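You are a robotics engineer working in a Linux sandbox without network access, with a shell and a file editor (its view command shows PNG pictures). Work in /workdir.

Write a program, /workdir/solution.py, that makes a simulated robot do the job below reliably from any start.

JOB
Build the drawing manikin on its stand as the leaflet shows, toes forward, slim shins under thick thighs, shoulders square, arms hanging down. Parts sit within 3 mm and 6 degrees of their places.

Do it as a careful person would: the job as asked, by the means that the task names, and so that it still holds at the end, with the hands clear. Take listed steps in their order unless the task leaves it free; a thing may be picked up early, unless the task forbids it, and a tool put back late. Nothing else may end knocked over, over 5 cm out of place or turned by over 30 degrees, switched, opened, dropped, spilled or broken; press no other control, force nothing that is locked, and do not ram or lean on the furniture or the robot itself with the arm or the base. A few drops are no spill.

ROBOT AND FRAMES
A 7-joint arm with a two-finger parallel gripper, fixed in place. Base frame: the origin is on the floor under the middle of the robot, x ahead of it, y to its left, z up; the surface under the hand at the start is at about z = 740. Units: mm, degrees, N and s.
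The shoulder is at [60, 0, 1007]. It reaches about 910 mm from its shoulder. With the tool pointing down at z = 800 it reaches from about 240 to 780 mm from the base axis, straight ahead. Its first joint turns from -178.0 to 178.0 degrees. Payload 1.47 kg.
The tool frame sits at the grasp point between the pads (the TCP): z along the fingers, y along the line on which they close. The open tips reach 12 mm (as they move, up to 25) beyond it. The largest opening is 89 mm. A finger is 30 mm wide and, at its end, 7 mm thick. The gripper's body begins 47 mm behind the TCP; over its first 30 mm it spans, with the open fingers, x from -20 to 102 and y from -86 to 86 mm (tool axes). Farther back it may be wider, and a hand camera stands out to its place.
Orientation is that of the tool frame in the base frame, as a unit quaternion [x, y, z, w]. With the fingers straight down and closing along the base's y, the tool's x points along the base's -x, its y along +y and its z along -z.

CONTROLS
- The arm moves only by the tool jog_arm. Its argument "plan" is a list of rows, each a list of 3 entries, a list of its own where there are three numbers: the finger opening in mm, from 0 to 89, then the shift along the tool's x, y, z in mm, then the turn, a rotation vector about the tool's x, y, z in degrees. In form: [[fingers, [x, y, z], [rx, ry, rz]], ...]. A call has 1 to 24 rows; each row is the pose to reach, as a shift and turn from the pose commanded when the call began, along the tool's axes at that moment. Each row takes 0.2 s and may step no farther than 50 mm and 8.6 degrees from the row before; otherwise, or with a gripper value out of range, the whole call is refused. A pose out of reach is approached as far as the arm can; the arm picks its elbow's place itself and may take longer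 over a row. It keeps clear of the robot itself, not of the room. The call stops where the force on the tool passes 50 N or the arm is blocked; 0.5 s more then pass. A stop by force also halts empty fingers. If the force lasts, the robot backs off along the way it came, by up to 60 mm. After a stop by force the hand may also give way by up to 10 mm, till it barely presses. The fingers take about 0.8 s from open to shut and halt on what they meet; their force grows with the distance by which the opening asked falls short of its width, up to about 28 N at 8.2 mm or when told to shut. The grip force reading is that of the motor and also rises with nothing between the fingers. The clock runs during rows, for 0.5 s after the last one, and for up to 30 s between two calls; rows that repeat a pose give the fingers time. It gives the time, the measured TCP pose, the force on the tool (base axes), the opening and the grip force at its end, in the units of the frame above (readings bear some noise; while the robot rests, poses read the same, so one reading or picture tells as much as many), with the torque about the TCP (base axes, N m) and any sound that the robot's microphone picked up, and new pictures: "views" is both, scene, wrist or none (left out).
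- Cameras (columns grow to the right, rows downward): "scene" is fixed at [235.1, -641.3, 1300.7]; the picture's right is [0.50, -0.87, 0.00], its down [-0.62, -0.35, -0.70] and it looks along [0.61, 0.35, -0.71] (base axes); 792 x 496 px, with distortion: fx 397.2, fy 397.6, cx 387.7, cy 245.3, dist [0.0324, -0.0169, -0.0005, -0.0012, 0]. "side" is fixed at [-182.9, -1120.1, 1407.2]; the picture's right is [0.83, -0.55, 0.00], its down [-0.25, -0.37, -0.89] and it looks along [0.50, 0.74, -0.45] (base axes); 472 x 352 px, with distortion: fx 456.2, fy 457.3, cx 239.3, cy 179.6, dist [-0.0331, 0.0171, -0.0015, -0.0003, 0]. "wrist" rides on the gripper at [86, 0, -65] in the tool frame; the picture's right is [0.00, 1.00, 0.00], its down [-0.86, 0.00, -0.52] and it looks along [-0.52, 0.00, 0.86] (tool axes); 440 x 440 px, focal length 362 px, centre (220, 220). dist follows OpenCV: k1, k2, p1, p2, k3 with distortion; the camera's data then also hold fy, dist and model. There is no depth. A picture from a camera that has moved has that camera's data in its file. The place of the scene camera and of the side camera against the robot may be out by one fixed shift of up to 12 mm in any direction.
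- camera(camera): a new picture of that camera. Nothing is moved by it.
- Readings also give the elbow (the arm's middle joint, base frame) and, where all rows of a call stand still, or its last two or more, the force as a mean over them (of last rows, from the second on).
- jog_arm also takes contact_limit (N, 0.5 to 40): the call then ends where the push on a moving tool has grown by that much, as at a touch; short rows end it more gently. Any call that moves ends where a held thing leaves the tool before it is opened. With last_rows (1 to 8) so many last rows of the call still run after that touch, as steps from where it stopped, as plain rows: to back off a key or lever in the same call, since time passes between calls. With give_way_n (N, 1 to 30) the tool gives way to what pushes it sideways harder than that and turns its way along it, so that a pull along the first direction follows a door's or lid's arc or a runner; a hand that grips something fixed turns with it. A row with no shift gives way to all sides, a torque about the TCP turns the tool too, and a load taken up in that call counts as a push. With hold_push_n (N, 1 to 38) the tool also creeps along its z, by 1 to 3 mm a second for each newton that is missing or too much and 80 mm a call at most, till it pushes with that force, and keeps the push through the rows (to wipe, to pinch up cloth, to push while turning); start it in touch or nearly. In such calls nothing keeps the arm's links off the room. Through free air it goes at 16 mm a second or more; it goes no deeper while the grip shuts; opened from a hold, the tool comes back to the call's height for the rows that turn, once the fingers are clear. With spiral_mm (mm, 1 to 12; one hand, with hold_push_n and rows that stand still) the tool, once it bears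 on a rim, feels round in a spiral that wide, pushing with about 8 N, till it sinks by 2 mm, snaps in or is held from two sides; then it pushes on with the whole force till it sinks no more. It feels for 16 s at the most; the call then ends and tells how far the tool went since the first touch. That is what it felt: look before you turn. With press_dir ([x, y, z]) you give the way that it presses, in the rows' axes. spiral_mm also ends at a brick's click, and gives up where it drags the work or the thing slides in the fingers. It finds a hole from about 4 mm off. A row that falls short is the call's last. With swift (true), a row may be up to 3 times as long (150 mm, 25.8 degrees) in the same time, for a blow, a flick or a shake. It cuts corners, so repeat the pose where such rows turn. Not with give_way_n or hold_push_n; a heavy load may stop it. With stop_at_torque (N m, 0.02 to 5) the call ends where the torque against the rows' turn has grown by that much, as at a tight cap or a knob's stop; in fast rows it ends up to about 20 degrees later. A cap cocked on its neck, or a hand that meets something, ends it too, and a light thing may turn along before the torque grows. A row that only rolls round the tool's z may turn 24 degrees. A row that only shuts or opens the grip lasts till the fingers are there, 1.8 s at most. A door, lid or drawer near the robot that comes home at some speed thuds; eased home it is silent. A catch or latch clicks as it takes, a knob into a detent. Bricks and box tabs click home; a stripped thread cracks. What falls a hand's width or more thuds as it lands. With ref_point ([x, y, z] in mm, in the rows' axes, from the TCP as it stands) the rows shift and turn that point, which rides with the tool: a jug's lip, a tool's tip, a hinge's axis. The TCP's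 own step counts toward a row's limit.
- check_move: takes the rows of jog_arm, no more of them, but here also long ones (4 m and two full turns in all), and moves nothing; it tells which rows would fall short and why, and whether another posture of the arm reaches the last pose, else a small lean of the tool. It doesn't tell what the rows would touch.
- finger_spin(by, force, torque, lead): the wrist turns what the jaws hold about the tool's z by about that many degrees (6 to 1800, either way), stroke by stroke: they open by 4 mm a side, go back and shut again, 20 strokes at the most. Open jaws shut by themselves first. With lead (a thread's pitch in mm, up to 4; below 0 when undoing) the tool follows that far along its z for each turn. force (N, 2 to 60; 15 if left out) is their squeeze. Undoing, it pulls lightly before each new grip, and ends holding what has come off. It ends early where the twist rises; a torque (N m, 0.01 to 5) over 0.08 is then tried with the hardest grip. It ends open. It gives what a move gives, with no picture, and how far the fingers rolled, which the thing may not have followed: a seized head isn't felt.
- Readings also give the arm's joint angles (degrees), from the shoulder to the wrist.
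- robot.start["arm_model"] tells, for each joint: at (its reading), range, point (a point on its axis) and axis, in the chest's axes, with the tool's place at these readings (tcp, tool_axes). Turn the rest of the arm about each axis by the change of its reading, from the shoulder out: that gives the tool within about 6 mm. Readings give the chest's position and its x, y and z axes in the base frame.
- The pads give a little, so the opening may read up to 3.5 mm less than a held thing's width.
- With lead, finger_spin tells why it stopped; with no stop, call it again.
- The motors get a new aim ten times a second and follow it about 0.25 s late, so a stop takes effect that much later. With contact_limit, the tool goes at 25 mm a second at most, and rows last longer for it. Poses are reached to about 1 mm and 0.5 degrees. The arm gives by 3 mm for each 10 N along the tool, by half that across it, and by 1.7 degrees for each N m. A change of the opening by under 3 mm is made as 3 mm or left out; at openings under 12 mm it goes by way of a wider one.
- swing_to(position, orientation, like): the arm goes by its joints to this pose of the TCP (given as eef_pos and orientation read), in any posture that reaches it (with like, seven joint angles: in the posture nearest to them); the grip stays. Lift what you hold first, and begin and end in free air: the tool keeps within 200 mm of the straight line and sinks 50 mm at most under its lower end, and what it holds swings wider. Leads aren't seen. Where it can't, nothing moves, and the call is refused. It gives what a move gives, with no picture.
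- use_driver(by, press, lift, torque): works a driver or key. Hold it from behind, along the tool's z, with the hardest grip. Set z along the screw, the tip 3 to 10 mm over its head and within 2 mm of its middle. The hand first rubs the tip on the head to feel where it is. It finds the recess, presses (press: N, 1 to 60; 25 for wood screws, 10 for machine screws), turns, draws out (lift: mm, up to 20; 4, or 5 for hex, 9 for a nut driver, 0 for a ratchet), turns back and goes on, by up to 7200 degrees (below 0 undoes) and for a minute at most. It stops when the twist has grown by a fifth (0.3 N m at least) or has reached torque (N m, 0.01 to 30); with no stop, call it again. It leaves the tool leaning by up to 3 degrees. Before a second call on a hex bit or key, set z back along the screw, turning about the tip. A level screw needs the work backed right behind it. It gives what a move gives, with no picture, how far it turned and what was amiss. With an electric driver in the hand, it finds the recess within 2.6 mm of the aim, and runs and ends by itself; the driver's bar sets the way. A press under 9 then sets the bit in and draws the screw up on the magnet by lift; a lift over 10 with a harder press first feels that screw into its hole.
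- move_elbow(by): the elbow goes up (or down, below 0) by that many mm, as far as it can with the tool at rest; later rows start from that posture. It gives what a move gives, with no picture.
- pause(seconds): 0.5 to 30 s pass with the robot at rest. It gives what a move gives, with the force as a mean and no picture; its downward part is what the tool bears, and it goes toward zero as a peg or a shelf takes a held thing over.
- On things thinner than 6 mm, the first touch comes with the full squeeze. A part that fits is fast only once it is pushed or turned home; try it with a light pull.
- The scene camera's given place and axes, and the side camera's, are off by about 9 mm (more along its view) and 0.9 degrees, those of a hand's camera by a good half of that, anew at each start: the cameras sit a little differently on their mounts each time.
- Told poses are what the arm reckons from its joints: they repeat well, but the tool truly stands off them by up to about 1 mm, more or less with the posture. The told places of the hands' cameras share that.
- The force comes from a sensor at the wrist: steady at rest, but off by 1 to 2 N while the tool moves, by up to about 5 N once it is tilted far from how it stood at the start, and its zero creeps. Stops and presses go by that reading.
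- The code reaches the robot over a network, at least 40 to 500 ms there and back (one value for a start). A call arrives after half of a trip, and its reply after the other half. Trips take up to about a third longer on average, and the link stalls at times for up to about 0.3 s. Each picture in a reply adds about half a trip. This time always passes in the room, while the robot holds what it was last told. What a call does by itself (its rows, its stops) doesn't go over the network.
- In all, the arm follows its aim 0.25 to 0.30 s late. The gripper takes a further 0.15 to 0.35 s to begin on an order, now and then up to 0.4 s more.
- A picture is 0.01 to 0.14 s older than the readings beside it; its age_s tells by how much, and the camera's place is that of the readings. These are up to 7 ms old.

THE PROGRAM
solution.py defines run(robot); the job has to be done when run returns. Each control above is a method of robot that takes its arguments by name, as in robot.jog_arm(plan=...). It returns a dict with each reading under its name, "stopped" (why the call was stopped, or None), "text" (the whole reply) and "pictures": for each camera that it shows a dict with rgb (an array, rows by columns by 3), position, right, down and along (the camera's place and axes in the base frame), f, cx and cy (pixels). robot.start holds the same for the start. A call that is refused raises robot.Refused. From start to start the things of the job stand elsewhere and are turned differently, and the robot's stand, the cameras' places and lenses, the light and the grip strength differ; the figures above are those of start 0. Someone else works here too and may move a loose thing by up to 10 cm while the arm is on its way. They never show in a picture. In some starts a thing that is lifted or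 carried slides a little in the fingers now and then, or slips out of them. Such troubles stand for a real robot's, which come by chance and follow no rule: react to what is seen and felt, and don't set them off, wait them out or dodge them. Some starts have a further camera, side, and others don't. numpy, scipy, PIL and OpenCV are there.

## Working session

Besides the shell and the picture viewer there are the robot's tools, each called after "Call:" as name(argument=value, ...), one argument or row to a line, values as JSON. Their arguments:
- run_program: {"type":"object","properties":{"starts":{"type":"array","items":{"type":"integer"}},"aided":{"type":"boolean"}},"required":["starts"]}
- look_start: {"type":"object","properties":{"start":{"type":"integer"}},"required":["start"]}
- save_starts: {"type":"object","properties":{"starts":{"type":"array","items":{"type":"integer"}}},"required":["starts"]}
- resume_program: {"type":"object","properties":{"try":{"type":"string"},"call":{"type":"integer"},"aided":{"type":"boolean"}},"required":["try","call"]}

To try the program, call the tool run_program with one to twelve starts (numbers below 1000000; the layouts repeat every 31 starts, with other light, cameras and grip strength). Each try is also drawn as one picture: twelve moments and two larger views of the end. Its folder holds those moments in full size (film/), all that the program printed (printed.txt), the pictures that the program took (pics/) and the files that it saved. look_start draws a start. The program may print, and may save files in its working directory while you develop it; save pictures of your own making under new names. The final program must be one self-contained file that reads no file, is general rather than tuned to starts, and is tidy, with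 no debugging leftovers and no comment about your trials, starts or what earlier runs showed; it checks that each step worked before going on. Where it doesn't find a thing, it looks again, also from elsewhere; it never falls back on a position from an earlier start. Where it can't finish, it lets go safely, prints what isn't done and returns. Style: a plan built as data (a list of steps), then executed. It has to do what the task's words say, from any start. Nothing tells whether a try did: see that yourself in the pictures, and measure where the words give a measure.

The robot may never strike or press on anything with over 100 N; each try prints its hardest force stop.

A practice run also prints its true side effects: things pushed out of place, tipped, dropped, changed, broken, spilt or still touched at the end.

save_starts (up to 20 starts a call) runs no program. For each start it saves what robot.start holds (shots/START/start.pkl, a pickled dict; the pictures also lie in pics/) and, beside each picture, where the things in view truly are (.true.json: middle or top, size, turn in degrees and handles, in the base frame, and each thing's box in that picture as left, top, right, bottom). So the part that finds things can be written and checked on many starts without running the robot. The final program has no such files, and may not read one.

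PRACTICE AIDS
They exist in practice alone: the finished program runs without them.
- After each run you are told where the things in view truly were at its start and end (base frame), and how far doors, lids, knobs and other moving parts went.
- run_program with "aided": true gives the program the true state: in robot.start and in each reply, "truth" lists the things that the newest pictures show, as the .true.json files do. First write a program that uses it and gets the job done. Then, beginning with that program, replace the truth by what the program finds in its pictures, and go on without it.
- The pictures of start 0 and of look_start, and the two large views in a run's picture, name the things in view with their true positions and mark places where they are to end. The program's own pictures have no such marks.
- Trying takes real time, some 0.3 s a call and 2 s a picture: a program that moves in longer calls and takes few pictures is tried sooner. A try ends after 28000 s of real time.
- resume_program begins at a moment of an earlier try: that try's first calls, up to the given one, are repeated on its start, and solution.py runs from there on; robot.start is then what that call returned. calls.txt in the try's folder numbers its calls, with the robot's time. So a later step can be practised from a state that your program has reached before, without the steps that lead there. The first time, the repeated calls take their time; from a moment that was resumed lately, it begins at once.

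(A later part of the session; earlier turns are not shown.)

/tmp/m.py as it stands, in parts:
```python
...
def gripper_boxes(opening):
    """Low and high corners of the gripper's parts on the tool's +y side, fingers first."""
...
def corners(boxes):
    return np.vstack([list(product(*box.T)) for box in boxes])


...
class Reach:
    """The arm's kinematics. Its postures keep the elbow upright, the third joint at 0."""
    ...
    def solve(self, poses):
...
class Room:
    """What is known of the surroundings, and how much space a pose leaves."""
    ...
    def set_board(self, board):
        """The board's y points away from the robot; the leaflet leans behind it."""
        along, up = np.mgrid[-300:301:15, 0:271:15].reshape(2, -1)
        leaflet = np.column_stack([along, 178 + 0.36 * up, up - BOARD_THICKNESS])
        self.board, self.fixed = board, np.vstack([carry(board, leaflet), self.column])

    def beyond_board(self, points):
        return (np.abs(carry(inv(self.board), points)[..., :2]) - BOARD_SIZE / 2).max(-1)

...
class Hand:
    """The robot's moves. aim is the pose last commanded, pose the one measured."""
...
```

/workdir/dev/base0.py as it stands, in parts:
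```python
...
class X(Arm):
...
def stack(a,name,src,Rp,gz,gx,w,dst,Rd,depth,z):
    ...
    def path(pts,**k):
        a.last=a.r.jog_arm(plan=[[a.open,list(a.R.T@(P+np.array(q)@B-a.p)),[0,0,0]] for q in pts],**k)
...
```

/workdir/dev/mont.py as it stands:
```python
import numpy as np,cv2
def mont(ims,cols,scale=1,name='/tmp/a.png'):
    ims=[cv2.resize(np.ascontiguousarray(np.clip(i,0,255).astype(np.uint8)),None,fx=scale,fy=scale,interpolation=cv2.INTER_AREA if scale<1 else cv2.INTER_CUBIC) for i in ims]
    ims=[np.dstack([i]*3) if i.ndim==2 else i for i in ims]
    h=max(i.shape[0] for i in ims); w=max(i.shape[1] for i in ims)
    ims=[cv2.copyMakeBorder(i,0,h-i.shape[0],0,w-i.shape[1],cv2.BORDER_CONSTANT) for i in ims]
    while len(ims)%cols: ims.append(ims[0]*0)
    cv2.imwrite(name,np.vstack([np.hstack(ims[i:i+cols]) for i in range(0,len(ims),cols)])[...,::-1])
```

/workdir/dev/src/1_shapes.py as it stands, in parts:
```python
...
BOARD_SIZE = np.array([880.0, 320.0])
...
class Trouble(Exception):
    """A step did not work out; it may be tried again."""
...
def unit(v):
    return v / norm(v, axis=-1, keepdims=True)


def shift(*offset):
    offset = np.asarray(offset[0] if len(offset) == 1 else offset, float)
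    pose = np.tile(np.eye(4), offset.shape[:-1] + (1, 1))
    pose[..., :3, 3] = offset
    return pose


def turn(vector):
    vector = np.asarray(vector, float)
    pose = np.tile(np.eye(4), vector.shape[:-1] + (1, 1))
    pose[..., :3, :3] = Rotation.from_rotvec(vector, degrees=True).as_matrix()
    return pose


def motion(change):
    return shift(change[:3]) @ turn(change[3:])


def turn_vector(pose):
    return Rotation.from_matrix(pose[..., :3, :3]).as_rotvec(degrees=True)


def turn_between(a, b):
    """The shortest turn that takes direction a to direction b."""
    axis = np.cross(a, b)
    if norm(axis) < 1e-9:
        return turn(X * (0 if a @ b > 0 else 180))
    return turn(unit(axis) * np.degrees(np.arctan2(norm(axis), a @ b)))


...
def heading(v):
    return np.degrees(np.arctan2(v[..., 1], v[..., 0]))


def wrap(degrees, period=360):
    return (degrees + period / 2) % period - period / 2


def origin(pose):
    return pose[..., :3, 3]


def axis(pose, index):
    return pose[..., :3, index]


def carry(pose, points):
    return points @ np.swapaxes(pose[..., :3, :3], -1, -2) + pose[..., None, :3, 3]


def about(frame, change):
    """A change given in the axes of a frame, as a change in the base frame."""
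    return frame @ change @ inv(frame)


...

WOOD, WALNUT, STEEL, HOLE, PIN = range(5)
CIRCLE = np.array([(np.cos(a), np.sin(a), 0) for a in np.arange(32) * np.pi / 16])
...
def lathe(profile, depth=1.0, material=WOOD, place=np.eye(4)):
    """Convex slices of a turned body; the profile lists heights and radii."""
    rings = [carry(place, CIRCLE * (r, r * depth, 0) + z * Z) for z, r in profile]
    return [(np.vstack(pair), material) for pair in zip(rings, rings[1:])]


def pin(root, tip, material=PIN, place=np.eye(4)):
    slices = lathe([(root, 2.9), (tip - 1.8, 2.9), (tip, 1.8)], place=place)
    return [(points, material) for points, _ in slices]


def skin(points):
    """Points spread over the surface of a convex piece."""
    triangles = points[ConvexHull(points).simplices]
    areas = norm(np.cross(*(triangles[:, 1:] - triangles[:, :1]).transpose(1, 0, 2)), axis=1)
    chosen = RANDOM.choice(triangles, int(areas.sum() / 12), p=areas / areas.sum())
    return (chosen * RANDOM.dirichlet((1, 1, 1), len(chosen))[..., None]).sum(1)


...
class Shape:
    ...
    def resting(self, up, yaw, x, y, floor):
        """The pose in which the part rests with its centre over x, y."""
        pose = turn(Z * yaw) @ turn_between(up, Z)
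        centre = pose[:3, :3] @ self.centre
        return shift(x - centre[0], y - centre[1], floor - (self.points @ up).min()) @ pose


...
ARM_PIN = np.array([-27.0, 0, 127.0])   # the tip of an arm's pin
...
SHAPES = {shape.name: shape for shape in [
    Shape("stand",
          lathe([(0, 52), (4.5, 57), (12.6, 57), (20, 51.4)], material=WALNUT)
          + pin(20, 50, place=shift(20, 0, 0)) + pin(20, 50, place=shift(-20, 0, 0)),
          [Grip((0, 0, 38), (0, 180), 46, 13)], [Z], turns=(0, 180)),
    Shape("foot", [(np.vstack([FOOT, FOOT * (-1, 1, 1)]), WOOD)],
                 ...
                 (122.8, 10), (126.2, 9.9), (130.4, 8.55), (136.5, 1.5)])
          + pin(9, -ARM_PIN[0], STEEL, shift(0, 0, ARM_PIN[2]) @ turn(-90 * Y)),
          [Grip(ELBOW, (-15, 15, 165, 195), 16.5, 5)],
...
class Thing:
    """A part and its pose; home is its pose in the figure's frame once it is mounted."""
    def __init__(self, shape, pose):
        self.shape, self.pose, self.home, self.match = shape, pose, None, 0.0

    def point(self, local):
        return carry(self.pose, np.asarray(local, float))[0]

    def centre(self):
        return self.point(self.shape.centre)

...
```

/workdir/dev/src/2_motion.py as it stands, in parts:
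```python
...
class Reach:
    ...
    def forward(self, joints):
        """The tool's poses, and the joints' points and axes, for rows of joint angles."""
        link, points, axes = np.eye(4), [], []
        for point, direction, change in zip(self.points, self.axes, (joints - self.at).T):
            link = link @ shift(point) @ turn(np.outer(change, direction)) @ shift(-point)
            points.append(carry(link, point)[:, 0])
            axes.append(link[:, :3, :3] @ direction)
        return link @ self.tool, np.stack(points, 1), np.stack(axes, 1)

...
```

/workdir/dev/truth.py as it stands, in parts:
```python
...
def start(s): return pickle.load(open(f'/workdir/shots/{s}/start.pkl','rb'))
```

View /tmp/a.png

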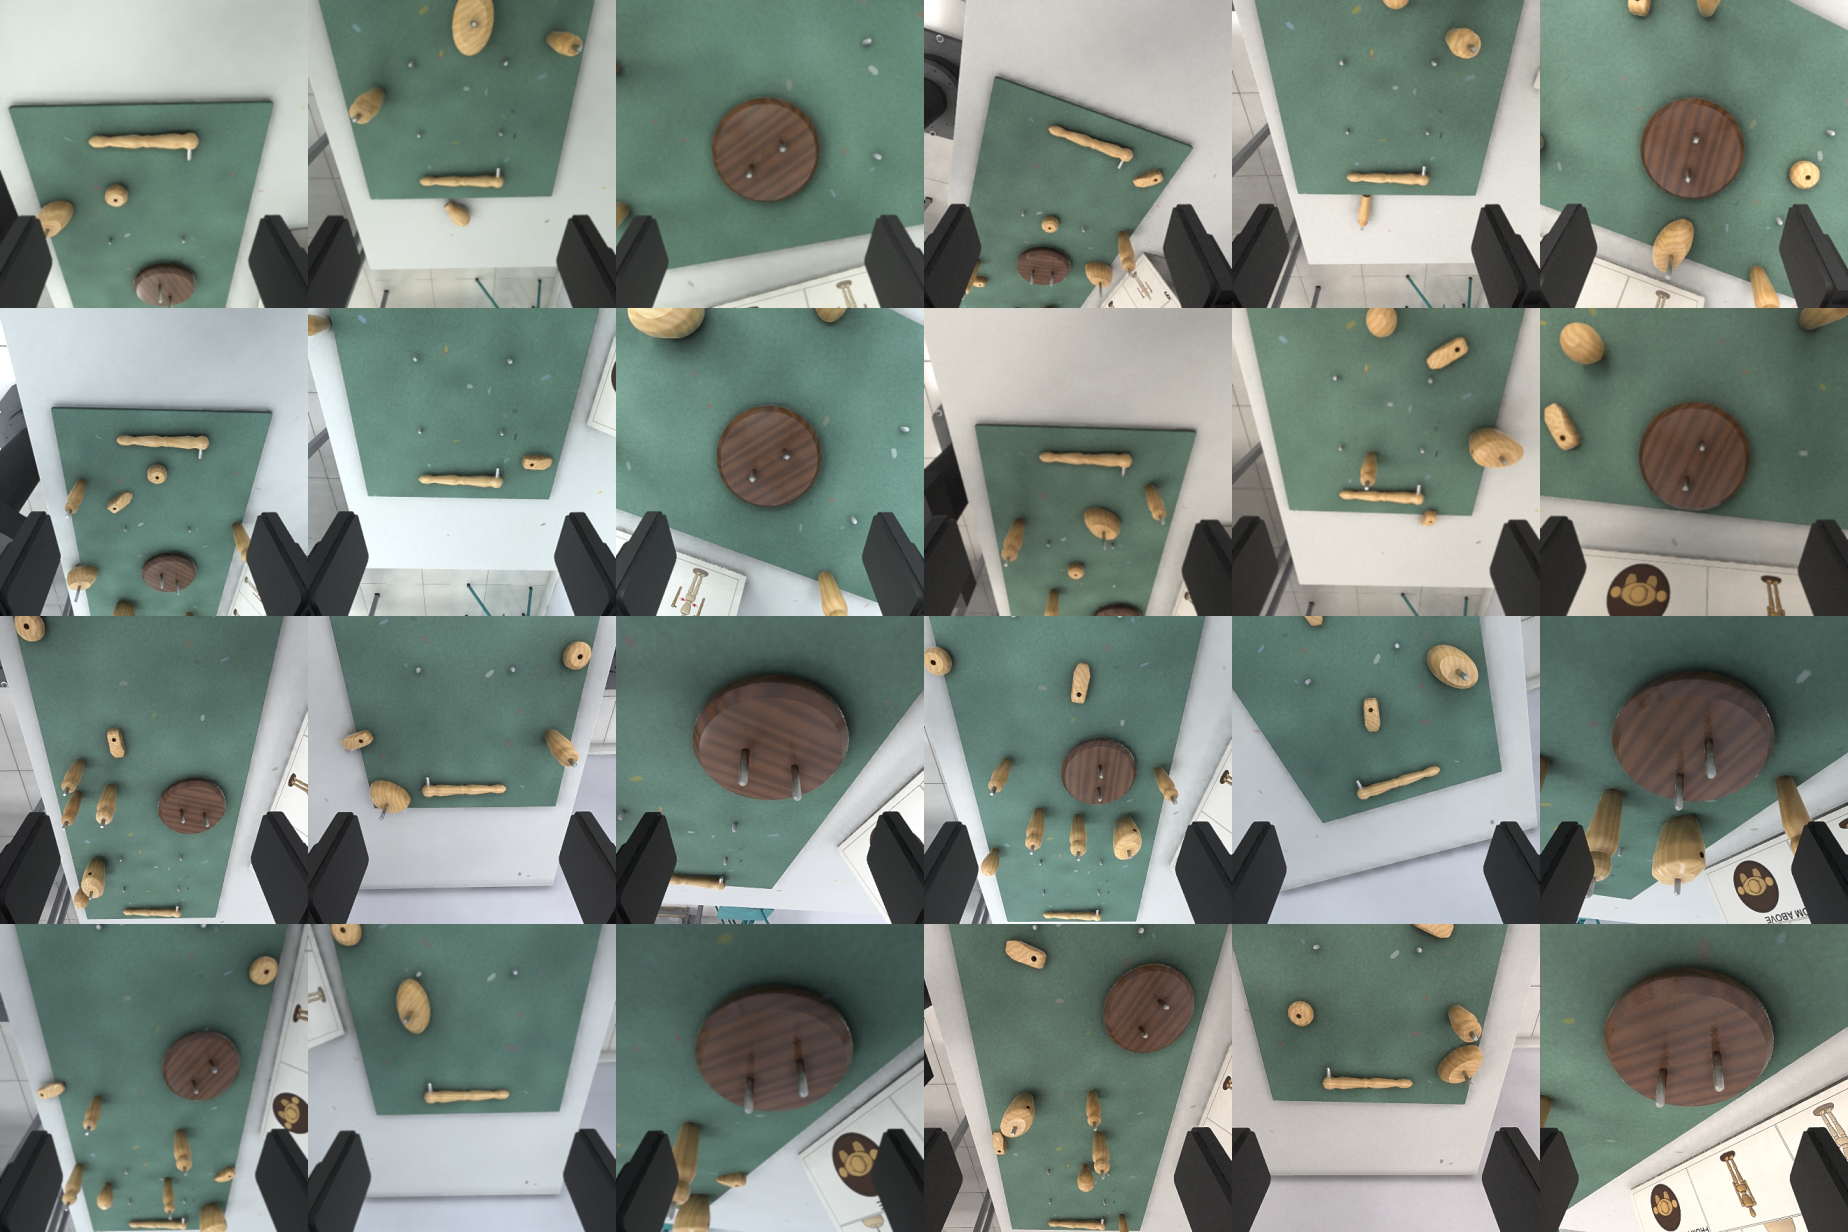

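```bash
cd /workdir/dev/src; python - <<'E'
s=open('1_shapes.py').read()
s=s.replace("WOOD, WALNUT, STEEL, HOLE, PIN = range(5)","WOOD, WALNUT, STEEL, HOLE = range(4)")
a=s.index("def pin("); b=s.index("def skin(")
s=s[:a]+'''def pin(root, tip, place=np.eye(4)):
    return lathe([(root, 2.9), (tip - 1.8, 2.9), (tip, 1.8)], material=STEEL, place=place)


'''+s[b:]
s=s.replace("pin(9, -ARM_PIN[0], STEEL, shift","pin(9, -ARM_PIN[0], shift")
open('1_shapes.py','w').write(s)
E
cat > 3_eye.py <<'E'


# ----------------------------------------------------------------------------- vision

# Things that move together in a fit, and how far (mm, degrees) they may be off along and
# about the axes of the frame.
Guess = namedtuple("Guess", "things frame spread")
Outline = namedtuple("Outline", "places pixels normals materials")

WIDE, NEAR, FINE = (16, 12, 8, 5, 3, 2, 2), (8, 5, 3, 2, 2), (3, 2, 2)  # edge searches, px
ON_FLOOR = (8, 8, 0.7, 0.3, 0.3, 20)
ANYHOW = (8, 8, 4, 10, 10, 20)


def chroma(rgb):
    """Red and blue against green, on a log scale that light and shade leave alone."""
    logs = np.log(np.maximum(rgb, 0) + 4)
    return logs[..., ::2] - logs[..., 1:2]


def sample(image, pixels, outside=0.0, method=cv2.INTER_LINEAR):
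    if not pixels.size:
        return np.zeros(pixels.shape[:-1] + image.shape[2:])
    return cv2.remap(image, pixels.astype(np.float32), None, method, borderValue=(outside,) * 3)


def grown(mask, pixels):
    size = (2 * pixels + 1,) * 2
    return cv2.dilate(mask.astype(np.uint8), cv2.getStructuringElement(cv2.MORPH_ELLIPSE, size)) > 0


def plane(frame, half_size, spacing):
    """A grid of points in the frame's x-y plane."""
    x, y = (np.arange(-half, half + 1, spacing) for half in half_size)
    return carry(frame, np.stack(np.meshgrid(x, y, 0, indexing="ij"), -1)[:, :, 0])


class View:
    """A picture and its camera. blocked marks the pixels that the hand covers."""

    def __init__(self, picture):
        self.rgb = picture["rgb"].astype(np.float32)
        self.told = shift(picture["position"])
        axes = np.transpose([picture["right"], picture["down"], picture["along"]])
        self.told[:3, :3] = Rotation.from_matrix(axes).as_matrix()
        self.camera, self.focal = self.told, picture["f"]
        self.middle = np.array([picture["cx"], picture["cy"]]) - 0.5
        self.bend = picture.get("dist", (0, 0))[:2]
        self.chroma = chroma(cv2.blur(self.rgb, (3, 3)))
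        self.blocked = np.zeros(self.rgb.shape[:2], bool)

    def project(self, points):
        local = carry(inv(self.camera), points)
        flat = local[..., :2] / np.maximum(local[..., 2:], 5)
        square = np.minimum((flat ** 2).sum(-1, keepdims=True), 2)
        return flat * (1 + self.bend[0] * square + self.bend[1] * square ** 2) * self.focal + self.middle

    def read(self, mask, points):
        """The mask's values at the points; NaN where they are out of sight."""
        values = np.where(self.blocked, np.nan, mask).astype(np.float32)
        return sample(values, self.project(points), np.nan, cv2.INTER_NEAREST)

    def paint(self, pieces):
        mask = np.zeros(self.blocked.shape, np.uint8)
        for points in pieces:
            points = points[carry(inv(self.camera), points)[:, 2] > 5]
            if len(points):
                hull = cv2.convexHull(np.int32(self.project(points) * 16))
                cv2.fillConvexPoly(mask, hull, 1, shift=4)
        return mask

    def silhouette(self, thing, materials=(WOOD, STEEL)):
        if not self.shows(thing.centre(), -250):
            return np.zeros(self.blocked.shape, np.uint8)
        return self.paint(carry(thing.pose, points)
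                          for points, material in thing.shape.pieces if material in materials)

    def shows(self, point, margin=0):
        return (np.abs(self.project(point)[0] - self.middle) < self.middle - margin).all()

    def outline(self, thing, covered):
        """Points along the thing's outline, but for those near the covered pixels."""
        eye = carry(inv(thing.pose), origin(self.camera))[0]
        holes = [(points, HOLE) for points, outward in thing.shape.holes
                 if unit(eye - points[0]) @ outward > 0.25]
        parts, fences = [], []
        for points, material in thing.shape.pieces + holes:
            in_front = material == HOLE or (
                material == STEEL and (points[32] - points[0]) @ (eye - points[0]) > 0)
            points = carry(thing.pose, points)
            if carry(inv(self.camera), points)[:, 2].min() < 20:
                continue
            pixels = self.project(points)
            ring = cv2.convexHull(pixels.astype(np.float32), returnPoints=False)[:, 0]
            ring = np.append(ring, ring[0])
            sides = np.diff(pixels[ring], axis=0)
            normals = unit(sides[:, ::-1] * (1, -1) + 1e-9)
            ends = np.append(0, np.cumsum(norm(sides, axis=1)))
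            steps = np.interp(np.arange(0.3, ends[-1], 3), ends, np.arange(len(ends)))
            side, share = steps.astype(int), steps[:, None] % 1
            places = points[ring[side]] * (1 - share) + points[ring[side + 1]] * share
            labels = np.tile([material, len(parts), in_front], (len(side), 1))
            parts.append(np.hstack([places, normals[side], labels]))
            fences.append((normals, (normals * pixels[ring[:-1]]).sum(1), material))
        table = np.vstack(parts + [np.empty((0, 8))])
        pixels = self.project(table[:, :3])
        keep = sample(np.float32(covered | self.blocked), pixels[None], 1)[0] == 0
        keep &= (np.abs(pixels - self.middle) < self.middle - 6).all(1)
        for number, (normals, limits, material) in enumerate(fences):
            asked = keep & (table[:, 6] != number) & ((table[:, 7] == 0) | (table[:, 5] == material))
            gaps = [((pixels[asked] + out * table[asked, 3:5]) @ normals.T - limits).max(1)
                    for out in (0.02, 2.5)]
            keep[asked] = np.min(gaps, axis=0) > np.where(table[asked, 5] < material, 2, 0)
        return Outline(table[keep, :3], pixels[keep], table[keep, 3:5], table[keep, 5])

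    def across(self, outline, offsets):
        """The colours at these distances outside the outline."""
        pixels = outline.pixels[:, None] + outline.normals[:, None] * np.array(offsets)[:, None]
        return sample(self.rgb, pixels, method=cv2.INTER_CUBIC)

    def rates(self, outline, frame):
        """How far the outline moves outwards for each mm and degree that the frame moves."""
        local = carry(inv(self.camera), outline.places)
        inward = -(outline.normals * local[:, :2]).sum(1) / local[:, 2]
        push = np.column_stack([outline.normals, inward]) * self.focal / local[:, 2:]
        push = push @ self.camera[:3, :3].T
        twist = np.radians(np.cross(outline.places - origin(frame), push))
        return np.hstack([push @ frame[:3, :3], twist @ frame[:3, :3]])


class Eye:
    """Finds things in the wrist camera's pictures and refines their poses."""

    def __init__(self, hand, start):
        self.hand, self.room = hand, hand.room
        self.told_mount = inv(hand.pose) @ View(start["pictures"]["wrist"]).told
        self.error = np.eye(4)      # how the camera truly sits against its told place
        self.white, self.vividness = np.zeros(2), 1.0

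    def mount(self):
        return self.told_mount @ self.error

    def view(self, picture):
        view = View(picture)
        view.camera = view.told @ self.error
        tool, boxes = view.told @ inv(self.told_mount), gripper_boxes(self.hand.width)[:3]
        fingers = [corners([box]) * (1, side, 1) for box in boxes for side in (1, -1)]
        view.blocked = grown(view.paint(carry(tool, finger) for finger in fingers), 6)
        return view

    # Colours

    def learn_colours(self, views):
        """Takes the table as white and the board's green as the measure of vividness."""
        points = plane(self.room.board, BOARD_SIZE / 2 + 70, 10)
        beyond = self.room.beyond_board(points)
        seen = np.array([[view.read(view.chroma[..., i], points) for i in (0, 1)] for view in views])
        self.white = np.nanmedian(seen[:, :, beyond > 35], axis=(0, 2))
        green = np.nanmedian(seen[:, :, beyond < -30], axis=(0, 2)) - self.white
        self.vividness = np.clip(-green[0] / 0.23, 0.6, 1.6)

    def likeness(self, colours, material):
        """From 0 to 1, how much the colours (as chroma) are those of the material."""
        red, blue = np.moveaxis((colours - self.white) / self.vividness, -1, 0)
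        warm, yellow = np.clip((red + 0.05) / 0.13, 0, 1), np.clip((-blue - 0.15) / 0.16, 0, 1)
        if material == WOOD:
            return warm * yellow
        return np.clip((red + 0.02) / 0.2, 0, 1) * (1 - yellow)

    def mask(self, view, material):
        return self.likeness(view.chroma, material) > 0.5

    # Fitting outlines

    def _edges(self, view, outline, reach):
        """How far outside the outline the picture's edge lies; NaN where there is none."""
        offsets = np.arange(-reach - 3, reach + 3.1, 0.5)
        colours, rows = view.across(outline, offsets), np.arange(len(outline.pixels))
        body, walnut = outline.materials <= WALNUT, outline.materials[:, None] == WALNUT
        inside = np.where(walnut, *(self.likeness(chroma(colours), m) for m in (WALNUT, WOOD)))
        logs = np.log(np.maximum(colours, 0) + 15)
        strength = np.where(body[:, None], -gaussian_filter1d(inside, 1.5, axis=1, order=1),
                            norm(gaussian_filter1d(logs, 1.5, axis=1, order=1), axis=2))
        best = 6 + (strength * np.exp(-0.5 * (offsets / reach) ** 2))[:, 6:-6].argmax(1)
        window = colours[rows[:, None], best[:, None] + np.arange(-6, 7)]
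        inner, outer = window[:, 1:3].mean(1), window[:, -3:-1].mean(1)
        step, shade = inner - outer, unit(outer + 1)
        weight = step - 0.5 * (step * shade).sum(1, keepdims=True) * shade
        share = ((window - outer[:, None]) * weight[:, None]).sum(2)
        share /= (step * weight).sum(1, keepdims=True) + 1e-6
        contrast = norm(step, axis=1) / norm(outer + 15, axis=1)
        found = np.where(body, inside[rows, best - 5] - inside[rows, best + 5] > 0.45,
                         (contrast > 0.2) & (reach <= 5))
        found &= (outline.materials != HOLE) | (inner.sum(1) < 0.6 * outer.sum(1))
        return np.where(found, offsets[best] - 2.25 + share[:, 2:-2].sum(1) / 2, np.nan)

    def _outlines(self, view, things, others):
        """The things' outlines where no other wood meets them; others counts that wood."""
        things = [thing for thing in things if view.shows(thing.centre(), -100)]
        masks = [view.silhouette(thing) for thing in things]
        for thing, own in zip(things, masks):
            outline = view.outline(thing, grown(others + sum(masks) > own, 4))
            if len(outline.pixels):
                yield thing, outline

    def _others(self, view, things):
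        return sum((view.silhouette(thing) for thing in self.room.things if thing not in things),
                   np.zeros(view.blocked.shape, np.uint8))

    def fit(self, views, guesses, reaches=NEAR, shake=0.35, calibrate=False):
        """Moves the guessed things so that their outlines meet the edges in the views.

        Each view may be off by shake, and its edges may lie a little inside or outside.
        Sets each thing's match, the share of its outline found, and seen, the count.
        """
        things = list({id(thing): thing for guess in guesses for thing in guess.things}.values())
        others = [self._others(view, things) for view in views]
        spread = np.hstack([np.array([5, 5, 5, 1, 1, 1]) if calibrate else np.full(6, 1e-4)]
                           + [guess.spread for guess in guesses] + [(shake,) * 3 + (0.3,)] * len(views))
        total, first_view = np.zeros(len(spread)), 6 + 6 * len(guesses)
        for reach in reaches:
            square, pull = np.diag(spread ** -2.0), -total / spread ** 2
            counts = {thing: np.zeros(2) for thing in things}
            for number, view in enumerate(views):
                own = slice(first_view + 4 * number, first_view + 4 * number + 4)
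                view.camera = shift(total[own][:3]) @ view.told @ self.error
                for thing, outline in self._outlines(view, things, others[number]):
                    miss = self._edges(view, outline, reach) - total[own][3]
                    counts[thing] += (np.abs(miss) < 1.3).sum(), len(miss)
                    rates = np.zeros((len(miss), len(spread)))
                    rates[:, :6] = -view.rates(outline, view.camera)
                    rates[:, own] = 1
                    rates[:, own][:, :3] = -view.rates(outline, np.eye(4))[:, :3]
                    for index, guess in enumerate(guesses, 1):
                        if thing in guess.things:
                            rates[:, 6 * index:6 * index + 6] = view.rates(outline, guess.frame)
                    weights = np.nan_to_num(1 / (1 + (miss / (0.3 * reach)) ** 2))
                    square += rates.T * weights @ rates
                    pull += rates.T * weights @ np.nan_to_num(miss)
            change = np.linalg.solve(square, pull)
            total += change
            self.error = self.error @ motion(change[:6])
            for index, guess in enumerate(guesses, 1):
                for thing in guess.things:
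                    thing.pose = about(guess.frame, motion(change[6 * index:][:6])) @ thing.pose
        for view in views:
            view.camera = view.told @ self.error
        for thing, (found, expected) in counts.items():
            thing.match, thing.seen = found / max(expected, 20), expected

    def spin(self, views, things, turns):
        """Turns the things about the first one's z to where their outlines show most."""
        frame, poses = things[0].pose, [thing.pose for thing in things]
        others = [self._others(view, things) for view in views]

        def contrast(degrees):
            total = 0
            for thing, pose in zip(things, poses):
                thing.pose = about(frame, turn(Z * degrees)) @ pose
            for view, wood in zip(views, others):
                for _, outline in self._outlines(view, things, wood):
                    inner, outer = view.across(outline, (-2, 2)).transpose(1, 0, 2)
                    steps = norm(inner - outer, axis=1) / norm(inner + outer + 30, axis=1)
                    total += (np.minimum(steps, 0.25) - 0.06)[outline.materials != WALNUT].sum()
            return total

        contrast(max(turns, key=contrast))

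    # Finding things

    def find_board(self, views, centre, half_size, spacing, yaws):
        """The board's pose: where a rectangle of its size covers the most green."""
        votes = 0
        for view in views:
            light = view.rgb.sum(2)
            red, blue = (view.chroma - np.median(view.chroma[light > np.quantile(light, 0.9)], 0)).T
            green = ((red < -0.11) & (blue < 0.03)).T & (light > 60)
            votes += np.nan_to_num(view.read(green * 1.5 - 0.5, plane(centre, half_size, spacing)))
        options = []
        for yaw in yaws:
            points = plane(centre @ turn(Z * yaw), half_size, spacing)
            cells = (carry(inv(centre), points)[..., 1::-1] + half_size[::-1]) / spacing
            size = tuple(int(side // spacing) // 2 * 2 + 1 for side in BOARD_SIZE[::-1])
            cover = cv2.boxFilter(sample(votes, cells), -1, size, borderType=cv2.BORDER_CONSTANT)
            options.append((cover.max(), yaw, points.reshape(-1, 3)[cover.argmax()]))
        cover, yaw, point = max(options, key=lambda option: option[0])
        if cover < 0.2:
            raise Trouble("the board is not to be seen")
        board = shift(point) @ turn(Z * (heading(axis(centre, 0)) + yaw))
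        return board @ turn(Z * (0 if axis(board, 1) @ point > 0 else 180))

    def footprints(self, views, material, known=()):
        """Middles of the patches just over the floor that all views show in the material."""
        points = plane(self.room.board, BOARD_SIZE / 2 + 150, 2.5)
        points[..., 2] = self.room.floor(points) + 8
        masks = [self.mask(view, material) for view in views]
        seen = np.array([view.read(grown(mask, 1), points) for view, mask in zip(views, masks)])
        count = np.isfinite(seen).sum(0)
        solid = (count >= 2) & (np.nansum(seen, 0) > (0.75 if material == WOOD else 0.55) * count)
        if known:
            solid &= KDTree(np.vstack([carry(thing.pose, thing.shape.cloud) for thing in known])
                            ).query(points, distance_upper_bound=9)[0] > 8
        solid = ~grown(~solid, 1)
        _, labels, sizes, _ = cv2.connectedComponentsWithStats(np.uint8(solid))
        order = 1 + np.argsort(-sizes[1:, cv2.CC_STAT_AREA])
        return [points[labels == label] for label in order if sizes[label, cv2.CC_STAT_AREA] >= 4]

    def identify(self, views, point):
        """The loose part, resting in one of its ways, that looks most like what is at the point."""
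        views = [view for view in views if view.shows(point, -30)]
        masks = [self.mask(view, WOOD) for view in views]
        nudges = plane(np.eye(4), (6, 6), 3).reshape(-1, 1, 3)
        floor, options = self.room.floor(point), []
        for shape in list(SHAPES.values())[1:]:
            for up in shape.rests:
                yaws = (0,) if shape.round and up[2] > 0.9 else range(0, 360, 12)
                poses = [shape.resting(up, yaw, *point[:2], floor) for yaw in yaws]
                cores = carry(np.array(poses), shape.core)
                low = (cores[0, :, 2] - floor) < 16
                moves = (point - cores[:, low].mean(1))[:, None, None] * (1, 1, 0) + nudges
                points = (cores[:, None] + moves).reshape(-1, len(shape.core), 3)
                seen = np.array([view.read(mask, points) for view, mask in zip(views, masks)])
                share = np.nansum(seen, (0, 2)) / np.maximum(np.isfinite(seen).sum((0, 2)), 1)
                best = np.unravel_index(share.argmax(), moves.shape[:2])
                pose = shift(moves[best][0]) @ poses[best[0]]
                score = shape.volume ** 0.5 * (1 - 5 * (1 - share.max()))
                options.append((score, shape, pose))
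        options.sort(key=lambda option: -option[0])
        things = [Thing(shape, pose) for _, shape, pose in options[:5]]
        things += [Thing(thing.shape, about(shift(thing.centre()), turn(Z * 180)) @ thing.pose)
                   for thing in things if thing.shape.name in ("foot", "arm") or thing.up()[2] < 0.9]
        for thing in things:
            self.settle(views, thing)
        return max(things, key=lambda thing: thing.match)

    def freedom(self, thing):
        """How a loose thing may be off: on the board's edge it may lean as well."""
        beyond = self.room.beyond_board(carry(thing.pose, thing.shape.points))
        steady = thing.up()[2] > 0.999 and (beyond.max() < -5 or beyond.min() > 5)
        return Guess([thing], shift(thing.centre()), ON_FLOOR if steady else ANYHOW)

    def settle(self, views, thing, reaches=NEAR):
        self.fit(views, [self.freedom(thing)], reaches)
E
sed -i 's/self.shape, self.pose, self.home, self.match = shape, pose, None, 0.0/self.shape, self.pose, self.home = shape, pose, None\n        self.match = self.seen = 0/' 1_shapes.py
cd ..; cat > vis.py <<'E'
import sys,time,pickle,os
src=''.join(open('/workdir/dev/src/'+f).read() for f in sorted(os.listdir('/workdir/dev/src')) if f[0] in '123')
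open('/tmp/m.py','w').write(src); sys.path.insert(0,'/tmp')
from m import *
from mont import mont
np.set_printoptions(precision=2,suppress=True,linewidth=200)
def load(path):
    D=pickle.load(open(path,'rb')); st=D['start']; room=Room(Reach(st)); hand=Hand(type('R',(),dict(start=st)),room); eye=Eye(hand,st)
    return D,room,hand,eye
def truths(L):
    T={}
    for l in L:
        for t in l['truth'] or []: T[tuple(t['centre'])]=dict(t,name=t['name'][8:])
    return list(T.values())
def draw(eye,view,things,S=2,reach=3,box=None):
    im=cv2.resize(np.clip(view.rgb,0,255).astype(np.uint8),None,fx=S,fy=S,interpolation=cv2.INTER_CUBIC)
    c,_=cv2.findContours(cv2.resize(np.uint8(view.blocked),None,fx=S,fy=S,interpolation=cv2.INTER_NEAREST),cv2.RETR_LIST,cv2.CHAIN_APPROX_NONE); cv2.drawContours(im,c,-1,(0,120,255),1); P=[]
    for t,o in eye._outlines(view,things,eye._others(view,things)):
        e=eye._edges(view,o,reach); P.append(o.pixels)
        for p,m in zip(o.pixels,e): cv2.circle(im,tuple(np.int32((p+.5)*S)),1 if S>2 else 0,(0,255,255) if abs(m)<1.3 else (255,0,255) if np.isfinite(m) else (255,0,0),-1)
    if box and P:
        c=(np.vstack(P).min(0)+np.vstack(P).max(0))/2*S; im=cv2.getRectSubPix(im,(box,box),tuple(c))
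    return im[::-1,::-1]
E
cat > tmp/t1.py <<'E'
import sys; sys.path.insert(0,'/workdir/dev')
from vis import *
for s in map(int,sys.argv[1:]):
    D,room,hand,eye=load(f'/workdir/runs/020_start{s}/log.pkl'); L=D['log']; T=truths(L[:10]); t0=time.time()
    room.set_board(eye.find_board([View(p) for n,p in D['start']['pictures'].items() if n!='side'],shift(450,0,749),np.array([900,900]),10,range(0,180,2)))
    b0=room.board
    V=[eye.view(l['pic']) for l in L if l['tag']=='survey']; eye.learn_colours(V)
    fp=eye.footprints(V,WALNUT); stand=Thing(SHAPES['stand'],shift(*fp[0].mean(0)[:2],749)); room.things=[stand]
    eye.fit(V,[eye.freedom(stand)],WIDE,calibrate=True); e0=np.r_[origin(eye.error),turn_vector(eye.error)]
    room.set_board(eye.find_board(V,room.board,np.array([600,300]),2.5,np.arange(-5,5.1,.5))); eye.learn_colours(V)
    b=[t for t in T if t['name']=='work board']
    print(s,'board',origin(b0),origin(room.board),heading(axis(room.board,0)),b and (b[0]['centre'],b[0]['yaw']),'white',eye.white,eye.vividness,[len(f) for f in fp],'err',e0,round(time.time()-t0,1))
    fp=eye.footprints(V,WOOD); print([len(f) for f in fp])
    for f in fp:
        t=eye.identify(V,f.mean(0)); room.things.append(t); c=t.point((t.shape.points.min(0)+t.shape.points.max(0))/2); g=min(T,key=lambda g:norm(g['centre']-c))
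        if g['name']!=t.shape.name or norm(g['centre']-c)>2.5 or t.match<.85 or '-v' in os.environ: print('  ',t.shape.name,g['name'],c-g['centre'],t.up(),g['tilt'],round(t.match,2),t.seen,round(wrap(heading(axis(t.pose,0))-g['yaw'])))
    print(round(time.time()-t0,1))
    mont([draw(eye,V[i],room.things) for i in (1,3,6,8)],2)
E
python tmp/t1.py 4
```

```text
4 board [337.66 358.72 749.  ] [351.8  337.51 749.  ] -45.00000000000001 ([354.0, 339.0, 750.0], -45.0) white [-0.03 -0.03] 1.0180277 [1432] err [ 0.65  0.31  0.77  0.45  0.49 -0.05] 1.6
[331, 264, 252, 174, 124, 110, 93, 89, 53, 46, 29, 24]Traceback (most recent call last):
  File "/workdir/dev/tmp/t1.py", line 15, in <module>
    t=eye.identify(V,f.mean(0)); room.things.append(t); c=t.point((t.shape.points.min(0)+t.shape.points.max(0))/2); g=min(T,key=lambda g:norm(g['centre']-c))
  File "/tmp/m.py", line 855, in identify
    poses = [shape.resting(up, yaw, *point[:2], floor) for yaw in yaws]
             ~~~~~~~~~~~~~^^^^^^^^^^^^^^^^^^^^^^^^^^^^
  File "/tmp/m.py", line 190, in resting
    return shift(x - centre[0], y - centre[1], floor - (self.points @ up).min()) @ pose
           ~~~~~^^^^^^^^^^^^^^^^^^^^^^^^^^^^^^^^^^^^^^^^^^^^^^^^^^^^^^^^^^^^^^^^
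  File "/tmp/m.py", line 63, in shift
    offset = np.asarray(offset[0] if len(offset) == 1 else offset, float)
ValueError: setting an array element with a sequence. The requested array has an inhomogeneous shape after 1 dimensions. The detected shape was (3,) + inhomogeneous part.
```

```bash
cd /workdir/dev/src; python - <<'E'
def rep(f,*pairs):
    s=open(f).read()
    for a,b in zip(pairs[::2],pairs[1::2]):
        assert a in s,(f,a); s=s.replace(a,b)
    open(f,'w').write(s)
rep('1_shapes.py','''def carry(pose, points):
    return''','''def carry(pose, points):
    if np.ndim(points) == 1:
        return pose[..., :3, :3] @ points + origin(pose)
    return''',"carry(self.pose, np.asarray(local, float))[0]","carry(self.pose, local)")
rep('2_motion.py',"carry(link, point)[:, 0]","carry(link, point)")
rep('3_eye.py',"self.project(point)[0]","self.project(point)","origin(self.camera))[0]","origin(self.camera))")
E
cat > ../rep.py <<'E'
def rep(f,*pairs):
    f='/workdir/dev/src/'+[n for n in __import__('os').listdir('/workdir/dev/src') if n.startswith(str(f))][0]
    s=open(f).read()
    for a,b in zip(pairs[::2],pairs[1::2]):
        assert s.count(a)==1,(f,s.count(a),a); s=s.replace(a,b)
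    open(f,'w').write(s)
def between(f,a,b,new):
    f='/workdir/dev/src/'+[n for n in __import__('os').listdir('/workdir/dev/src') if n.startswith(str(f))][0]
    s=open(f).read(); assert s.count(a)==1,(s.count(a),a); i=s.index(a); j=s.index(b,i+1) if b else len(s)
    open(f,'w').write(s[:i]+new+s[j:])
E
cd ..; env -- -v=1 python tmp/t1.py 4
```

```text
4 board [337.66 358.72 749.  ] [351.8  337.51 749.  ] -45.00000000000001 ([354.0, 339.0, 750.0], -45.0) white [-0.03 -0.03] 1.0180277 [1432] err [ 0.65  0.31  0.77  0.45  0.49 -0.05] 1.3
[331, 264, 252, 174, 124, 110, 93, 89, 53, 46, 29, 24]
   hips hips [ 0.2  -0.4  -0.96] [-0.  0.  1.] 0 0.93 480.0 2
   arm arm [ 0.16 -1.7   0.17] [0.19 0.98 0.03] 88 0.94 429.0 0
   arm arm [-0.51 -0.44 -0.7 ] [ 0.23 -0.97  0.03] 88 0.93 334.0 0
   chest chest [-0.97 -1.48  0.72] [ 0. -0.  1.] 0 0.92 779.0 0
   head head [-0.64 -0.58  0.09] [0.97 0.12 0.21] 76 0.93 137.0 -119
   foot foot [-1.15 -1.    0.71] [ 0. -0.  1.] 0 0.91 228.0 -1
   waist ball waist ball [-0.82 -2.04  0.81] [ 0. -0.  1.] 0 0.94 295.0 97
   foot foot [ 0.21 -0.34  0.26] [-0.03  0.01  1.  ] 0 0.94 235.0 0
   thigh thigh [-1.02 -1.61  0.36] [ 0. -0.  1.] 0 0.95 455.0 -67
   thigh thigh [-0.24 -1.52  0.45] [-0. -0.  1.] 0 0.95 412.0 142
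   shin shin [-0.26 -1.31  0.2 ] [-0. -0.  1.] 0 0.91 362.0 82
   shin shin [-1.34 -1.7   0.1 ] [-0. -0.  1.] 0 0.92 461.0 -166
42.1
```

```bash
cd /workdir/dev; export OMP_NUM_THREADS=1; (python tmp/t1.py 30 8 9 3 > /tmp/o1 &  python tmp/t1.py 21 13 1 > /tmp/o2; wait); cat /tmp/o1 /tmp/o2
```

```text
30 board [419.96 304.63 749.  ] [417.16 332.99 749.  ] -46.49999999999999 ([418.0, 332.0, 750.0], -47.0) white [ 0.02 -0.03] 0.9923012 [1484, 74, 23, 7] err [ 1.98 -1.16 -5.6  -0.54 -0.24  0.01] 1.8
[346, 286, 259, 228, 127, 120, 119, 109, 49, 48, 46, 27, 5, 5]
   arm arm [-9.97 12.14 -0.39] [ 0.29 -0.96  0.03] 88 0.89 387.0 180
   chest chest [0.92 0.61 0.13] [ 0. -0.  1.] 0 0.84 649.0 180
   shin shin [1.08 2.65 1.76] [1.   0.02 0.01] 86 0.86 189.0 -150
   foot foot [ 2.2   1.59 -4.08] [ 0.03  0.22 -0.98] 0 0.93 223.0 -179
   foot thigh [ -2.54  20.82 -36.29] [-1.   -0.    0.01] 0 0.0 41.0 -148
   foot chest [146.    82.25 -40.48] [-1.    0.05 -0.04] 0 0.5 24.0 -147
58.1
8 board [384.48 298.17 749.  ] [389.79 303.48 749.  ] -45.00000000000001 ([389.0, 304.0, 750.0], -45.0) white [-0.05  0.01] 1.021693 [1546, 61] err [-0.16  0.83 -4.72 -0.16  0.27 -0.57] 1.7
[300, 264, 241, 176, 132, 120, 104, 49, 44, 42, 28, 12, 4, 4]
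   hips hips [ 3.73  0.35 -1.24] [0. 0. 1.] 0 0.92 571.0 0
   arm arm [ 2.14  0.02 -1.61] [0.32 0.95 0.03] 88 0.91 355.0 1
   arm arm [2.92 0.29 0.17] [ 0.33 -0.94  0.02] 88 0.9 422.0 0
   head head [ 2.33 -0.15  1.85] [ 0. -0.  1.] 0 0.99 307.0 -55
   shin shin [ 2.9   0.22 -0.86] [-0. -0.  1.] 0 0.9 321.0 -2
   foot foot [  4.89 152.61  -8.6 ] [ 0.96 -0.27 -0.03] 0 0.2 59.0 -138
   shin shin [3.13 0.82 0.69] [-0. -0.  1.] 0 0.72 275.0 122
   foot arm [44.7  29.29  0.22] [ 0.  0. -1.] 88 0.0 16.0 167
44.3
9 board [430. -90. 749.] [ 424.67 -102.36  749.  ] -91.50000000000003 ([428.0, -102.0, 750.0], -91.0) white [ 0.02 -0.04] 0.9868518 [1487, 12, 12] err [ 1.49  0.46 13.29  0.36 -0.67 -0.42] 1.4
[373, 326, 281, 168, 135, 123, 94, 63, 53, 51, 42, 33, 31]
   hips hips [-2.19 -0.74 -1.2 ] [-0.  0.  1.] 0 0.94 538.0 -180
   chest chest [-4.05 -0.59 -0.57] [-0.01  0.    1.  ] 0 0.87 495.0 -180
   foot foot [-1.55 -0.36 -3.35] [ 0.09  0.2  -0.98] 0 0.94 229.0 -180
   thigh leaflet [ -49.57  -93.06 -118.86] [ 0.97 -0.11 -0.21] 0 0.46 81.0 120
   shin shin [-2.46 -1.32 -0.83] [-0. -0.  1.] 0 0.94 329.0 20
39.1
3 board [427.22 -79.25 749.  ] [439.01 -99.68 749.  ] -92.00000000000001 ([441.0, -99.0, 750.0], -92.0) white [ 0.03 -0.03] 0.9935503 [1634, 50] err [ 1.08  1.78 11.82 -0.92  0.46  0.44] 1.5
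[344, 289, 248, 175, 118, 115, 112, 54, 52, 47, 33, 23]
   arm arm [-2.06  0.52 -1.33] [ 0.31 -0.95  0.03] 88 0.9 338.0 0
   waist ball waist ball [-2.52 -0.35  0.39] [-0. -0.  1.] 0 0.99 300.0 53
   head head [-2.26  0.46  1.49] [0. 0. 1.] 0 1.0 316.0 -41
   shin shin [-3.06 -0.25 -0.77] [0. 0. 1.] 0 0.95 223.0 -30
37.4
21 board [477.5 360.2 749. ] [484.57 353.13 749.  ] -45.00000000000001 ([486.0, 351.0, 750.0], -45.0) white [-0.04  0.02] 0.9963616 [1616, 47, 7] err [ 0.35  3.57 -2.27  0.28 -0.04  0.03] 1.8
[342, 279, 256, 246, 123, 107, 104, 54, 38, 37, 28, 25, 8]
   foot foot [-1.49  2.39  0.84] [ 0.01 -0.03  1.  ] 0 0.95 214.0 0
   foot foot [ 1.    2.92 -3.67] [ 0.07 -0.04 -1.  ] 17 0.91 187.0 -179
   head head [-0.23  1.01  2.3 ] [0. 0. 1.] 0 0.99 309.0 -155
   waist ball stand [165.76  64.13 -24.13] [ 0. -0.  1.] 0 0.43 74.0 86
48.9
13 board [492.63 416.51 749.  ] [492.6  412.98 749.  ] -45.5 ([496.0, 412.0, 750.0], -45.0) white [-0.03  0.01] 1.0342525 [1493, 75, 32, 24, 13, 11, 5] err [ 2.   14.44 -4.54  1.37  0.35 -0.58] 1.2
[318, 171, 163, 107, 102, 87, 54, 44, 42, 23, 18, 15, 9]
   hips hips [-1.65 -0.44  2.03] [-0.01 -0.    1.  ] 0 0.8 563.0 1
   chest chest [-1.82  2.86  2.34] [-0. -0.  1.] 0 0.8 656.0 -180
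   shin arm [10.31 27.9   0.25] [ 0.99 -0.08 -0.12] 88 0.53 254.0 51
   foot foot [-1.82  0.69  2.79] [ 0. -0.  1.] 0 0.87 215.0 -1
   foot foot [-2.09  0.68  1.72] [ 0. -0.  1.] 0 0.85 217.0 0
   foot arm [34.92 23.37  3.28] [-0.98  0.06  0.19] 88 0.52 145.0 20
   waist ball waist ball [-3.32 -1.06  4.28] [0.   0.01 1.  ] 0 0.9 240.0 178
   thigh thigh [-2.6   1.93  1.9 ] [ 0.   -0.01  1.  ] 0 0.77 404.0 -166
   thigh thigh [-2.24 -0.21  1.6 ] [-0.01 -0.    1.  ] 0 0.76 412.0 -166
   head head [-2.4  -0.32  6.42] [ 0.02 -0.03  1.  ] 0 0.9 222.0 -169
   shin shin [-1.67  2.23  1.42] [0.01 0.01 1.  ] 0 0.74 445.0 -85
   shin shin [-3.17 -0.11  2.54] [-0.  0.  1.] 0 0.72 356.0 -8
   shin arm [ 6.38 -1.9   0.5 ] [ 0.99 -0.1   0.01] 88 0.43 128.0 -4
38.1
1 board [539.53 267.18 749.  ] [543.19 274.19 749.  ] -46.0 ([543.0, 273.0, 750.0], -46.0) white [-0.02  0.02] 1.000649 [1558, 70, 16, 9, 5, 4] err [-2.71  2.55 -1.22 -0.35  0.55  0.14] 1.6
[320, 253, 229, 173, 110, 108, 102, 54, 51, 50, 46, 25, 23]
   foot foot [-0.58 -2.92 -4.44] [ 0.01  0.24 -0.97] 0 0.99 180.0 -180
   foot foot [-0.43  1.2  -4.5 ] [ 0.05  0.21 -0.98] 0 0.94 193.0 180
   shin shin [ 0.96  0.27 -0.91] [ 0. -0.  1.] 0 0.83 331.0 -104
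   foot leaflet [  56.77 -110.29 -117.95] [-0.04 -0.08 -1.  ] 0 0.26 39.0 30
41.1
```

```bash
cd /workdir/dev; export OMP_NUM_THREADS=1; cat > tmp/init.py <<'E'
import sys; sys.path.insert(0,'/workdir/dev')
from vis import *
for s in map(int,sys.argv[1:]):
    D,room,hand,eye=load(f'/workdir/runs/020_start{s}/log.pkl'); L=D['log']; T=truths(L[:10]); t0=time.time()
    b=[t for t in T if t['name']=='work board'][0]; room.set_board(shift(*b['centre'][:2],749)@turn(Z*b['yaw']))
    V=[eye.view(l['pic']) for l in L]; eye.learn_colours(V[:10]); odd=[]
    for g in T:
        if g['name'] not in SHAPES or (s==21 and g['name']=='chest'): continue
        S=SHAPES[g['name']]; mid=(S.points.min(0)+S.points.max(0))/2
        if S.name=='arm':
            P=turn(Z*g['yaw'])@turn(90*X); P=max([turn_between(P[:3,:3]@r,Z)@P for r in S.rests]+[turn_between((P@turn(0*Z))[:3,:3]@r,Z)@P for r in S.rests],key=lambda Q:axis(Q,1)@axis(P,1))
            P0=turn(Z*g['yaw']); P=np.eye(4); P[:3,0]=axis(P0,0); P[:3,2]=axis(P0,1); P[:3,1]=np.cross(P[:3,2],P[:3,0]); P=turn_between(P[:3,:3]@S.rests[1],Z)@P
            P=shift(g['centre']-P[:3,:3]@mid)@P
            if axis(P,2)@axis(room.board,1)<0: print('?')
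        elif g['tilt']>30: odd.append(g); continue
        else: P=shift(g['centre'])@turn(Z*g['yaw'])@shift(-mid)
        room.things.append(Thing(S,P))
    G=lambda:[eye.freedom(t) for t in room.things]
    eye.fit(V[:16],G()[:],WIDE,calibrate=True); e1=np.r_[origin(eye.error),turn_vector(eye.error)]
    eye.fit(V,G(),NEAR,calibrate=True)
    stand=[t for t in room.things if t.shape.name=='stand'][0]
    print(s,e1,np.r_[origin(eye.error),turn_vector(eye.error)],[(t.shape.name[:2],round(float(t.match),2)) for t in room.things],round(time.time()-t0))
    pickle.dump((eye.error,eye.white,eye.vividness,room.board,[(t.shape.name,t.pose) for t in room.things]),open(f'/workdir/dev/tmp/init{s}.pkl','wb'))
E
(python tmp/init.py 30 8 9 3 > /tmp/o1 &  python tmp/init.py 21 13 1 4 > /tmp/o2; wait); cat /tmp/o1 /tmp/o2
```

```text
?
21 [-2.75  0.53 -1.49 -0.09  0.34  0.32] [-2.74  0.7  -1.2  -0.08  0.35  0.31] [('st', 0.6), ('fo', 0.9), ('sh', 0.92), ('th', 0.92), ('fo', 0.92), ('sh', 0.92), ('th', 0.88), ('hi', 0.88), ('wa', 0.95), ('he', 0.99), ('ar', 0.38), ('ar', 0.89)] 13
?
13 [-1.21  0.47  1.36 -0.45  0.76 -0.31] [-1.26  0.68  2.05 -0.41  0.78 -0.28] [('st', 0.46), ('fo', 0.93), ('sh', 0.93), ('th', 0.92), ('fo', 0.93), ('sh', 0.91), ('th', 0.88), ('hi', 0.9), ('wa', 0.98), ('ch', 0.82), ('he', 0.98), ('ar', 0.35), ('ar', 0.87)] 17
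?
1 [-1.53  4.68 -3.12 -0.09  0.39  0.03] [-1.72  4.86 -2.51 -0.09  0.4   0.06] [('st', 0.54), ('fo', 0.89), ('sh', 0.92), ('th', 0.92), ('fo', 0.98), ('sh', 0.92), ('th', 0.92), ('hi', 0.87), ('wa', 0.99), ('ch', 0.91), ('he', 0.99), ('ar', 0.3), ('ar', 0.81)] 17
?
4 [ 0.87 -3.34  1.12  0.03  0.45  0.04] [ 0.48 -3.    1.85  0.07  0.53  0.07] [('st', 0.62), ('fo', 0.92), ('sh', 0.9), ('th', 0.94), ('fo', 0.91), ('sh', 0.92), ('th', 0.95), ('hi', 0.9), ('wa', 0.97), ('ch', 0.86), ('ar', 0.33), ('ar', 0.89)] 18Traceback (most recent call last):
  File "/workdir/dev/tmp/init.py", line 2, in <module>
    from vis import *
  File "/workdir/dev/vis.py", line 6, in <module>
    np.set_printoptions(precision=2,suppress=True,linewidth=200)
    ^^
NameError: name 'np' is not defined
```

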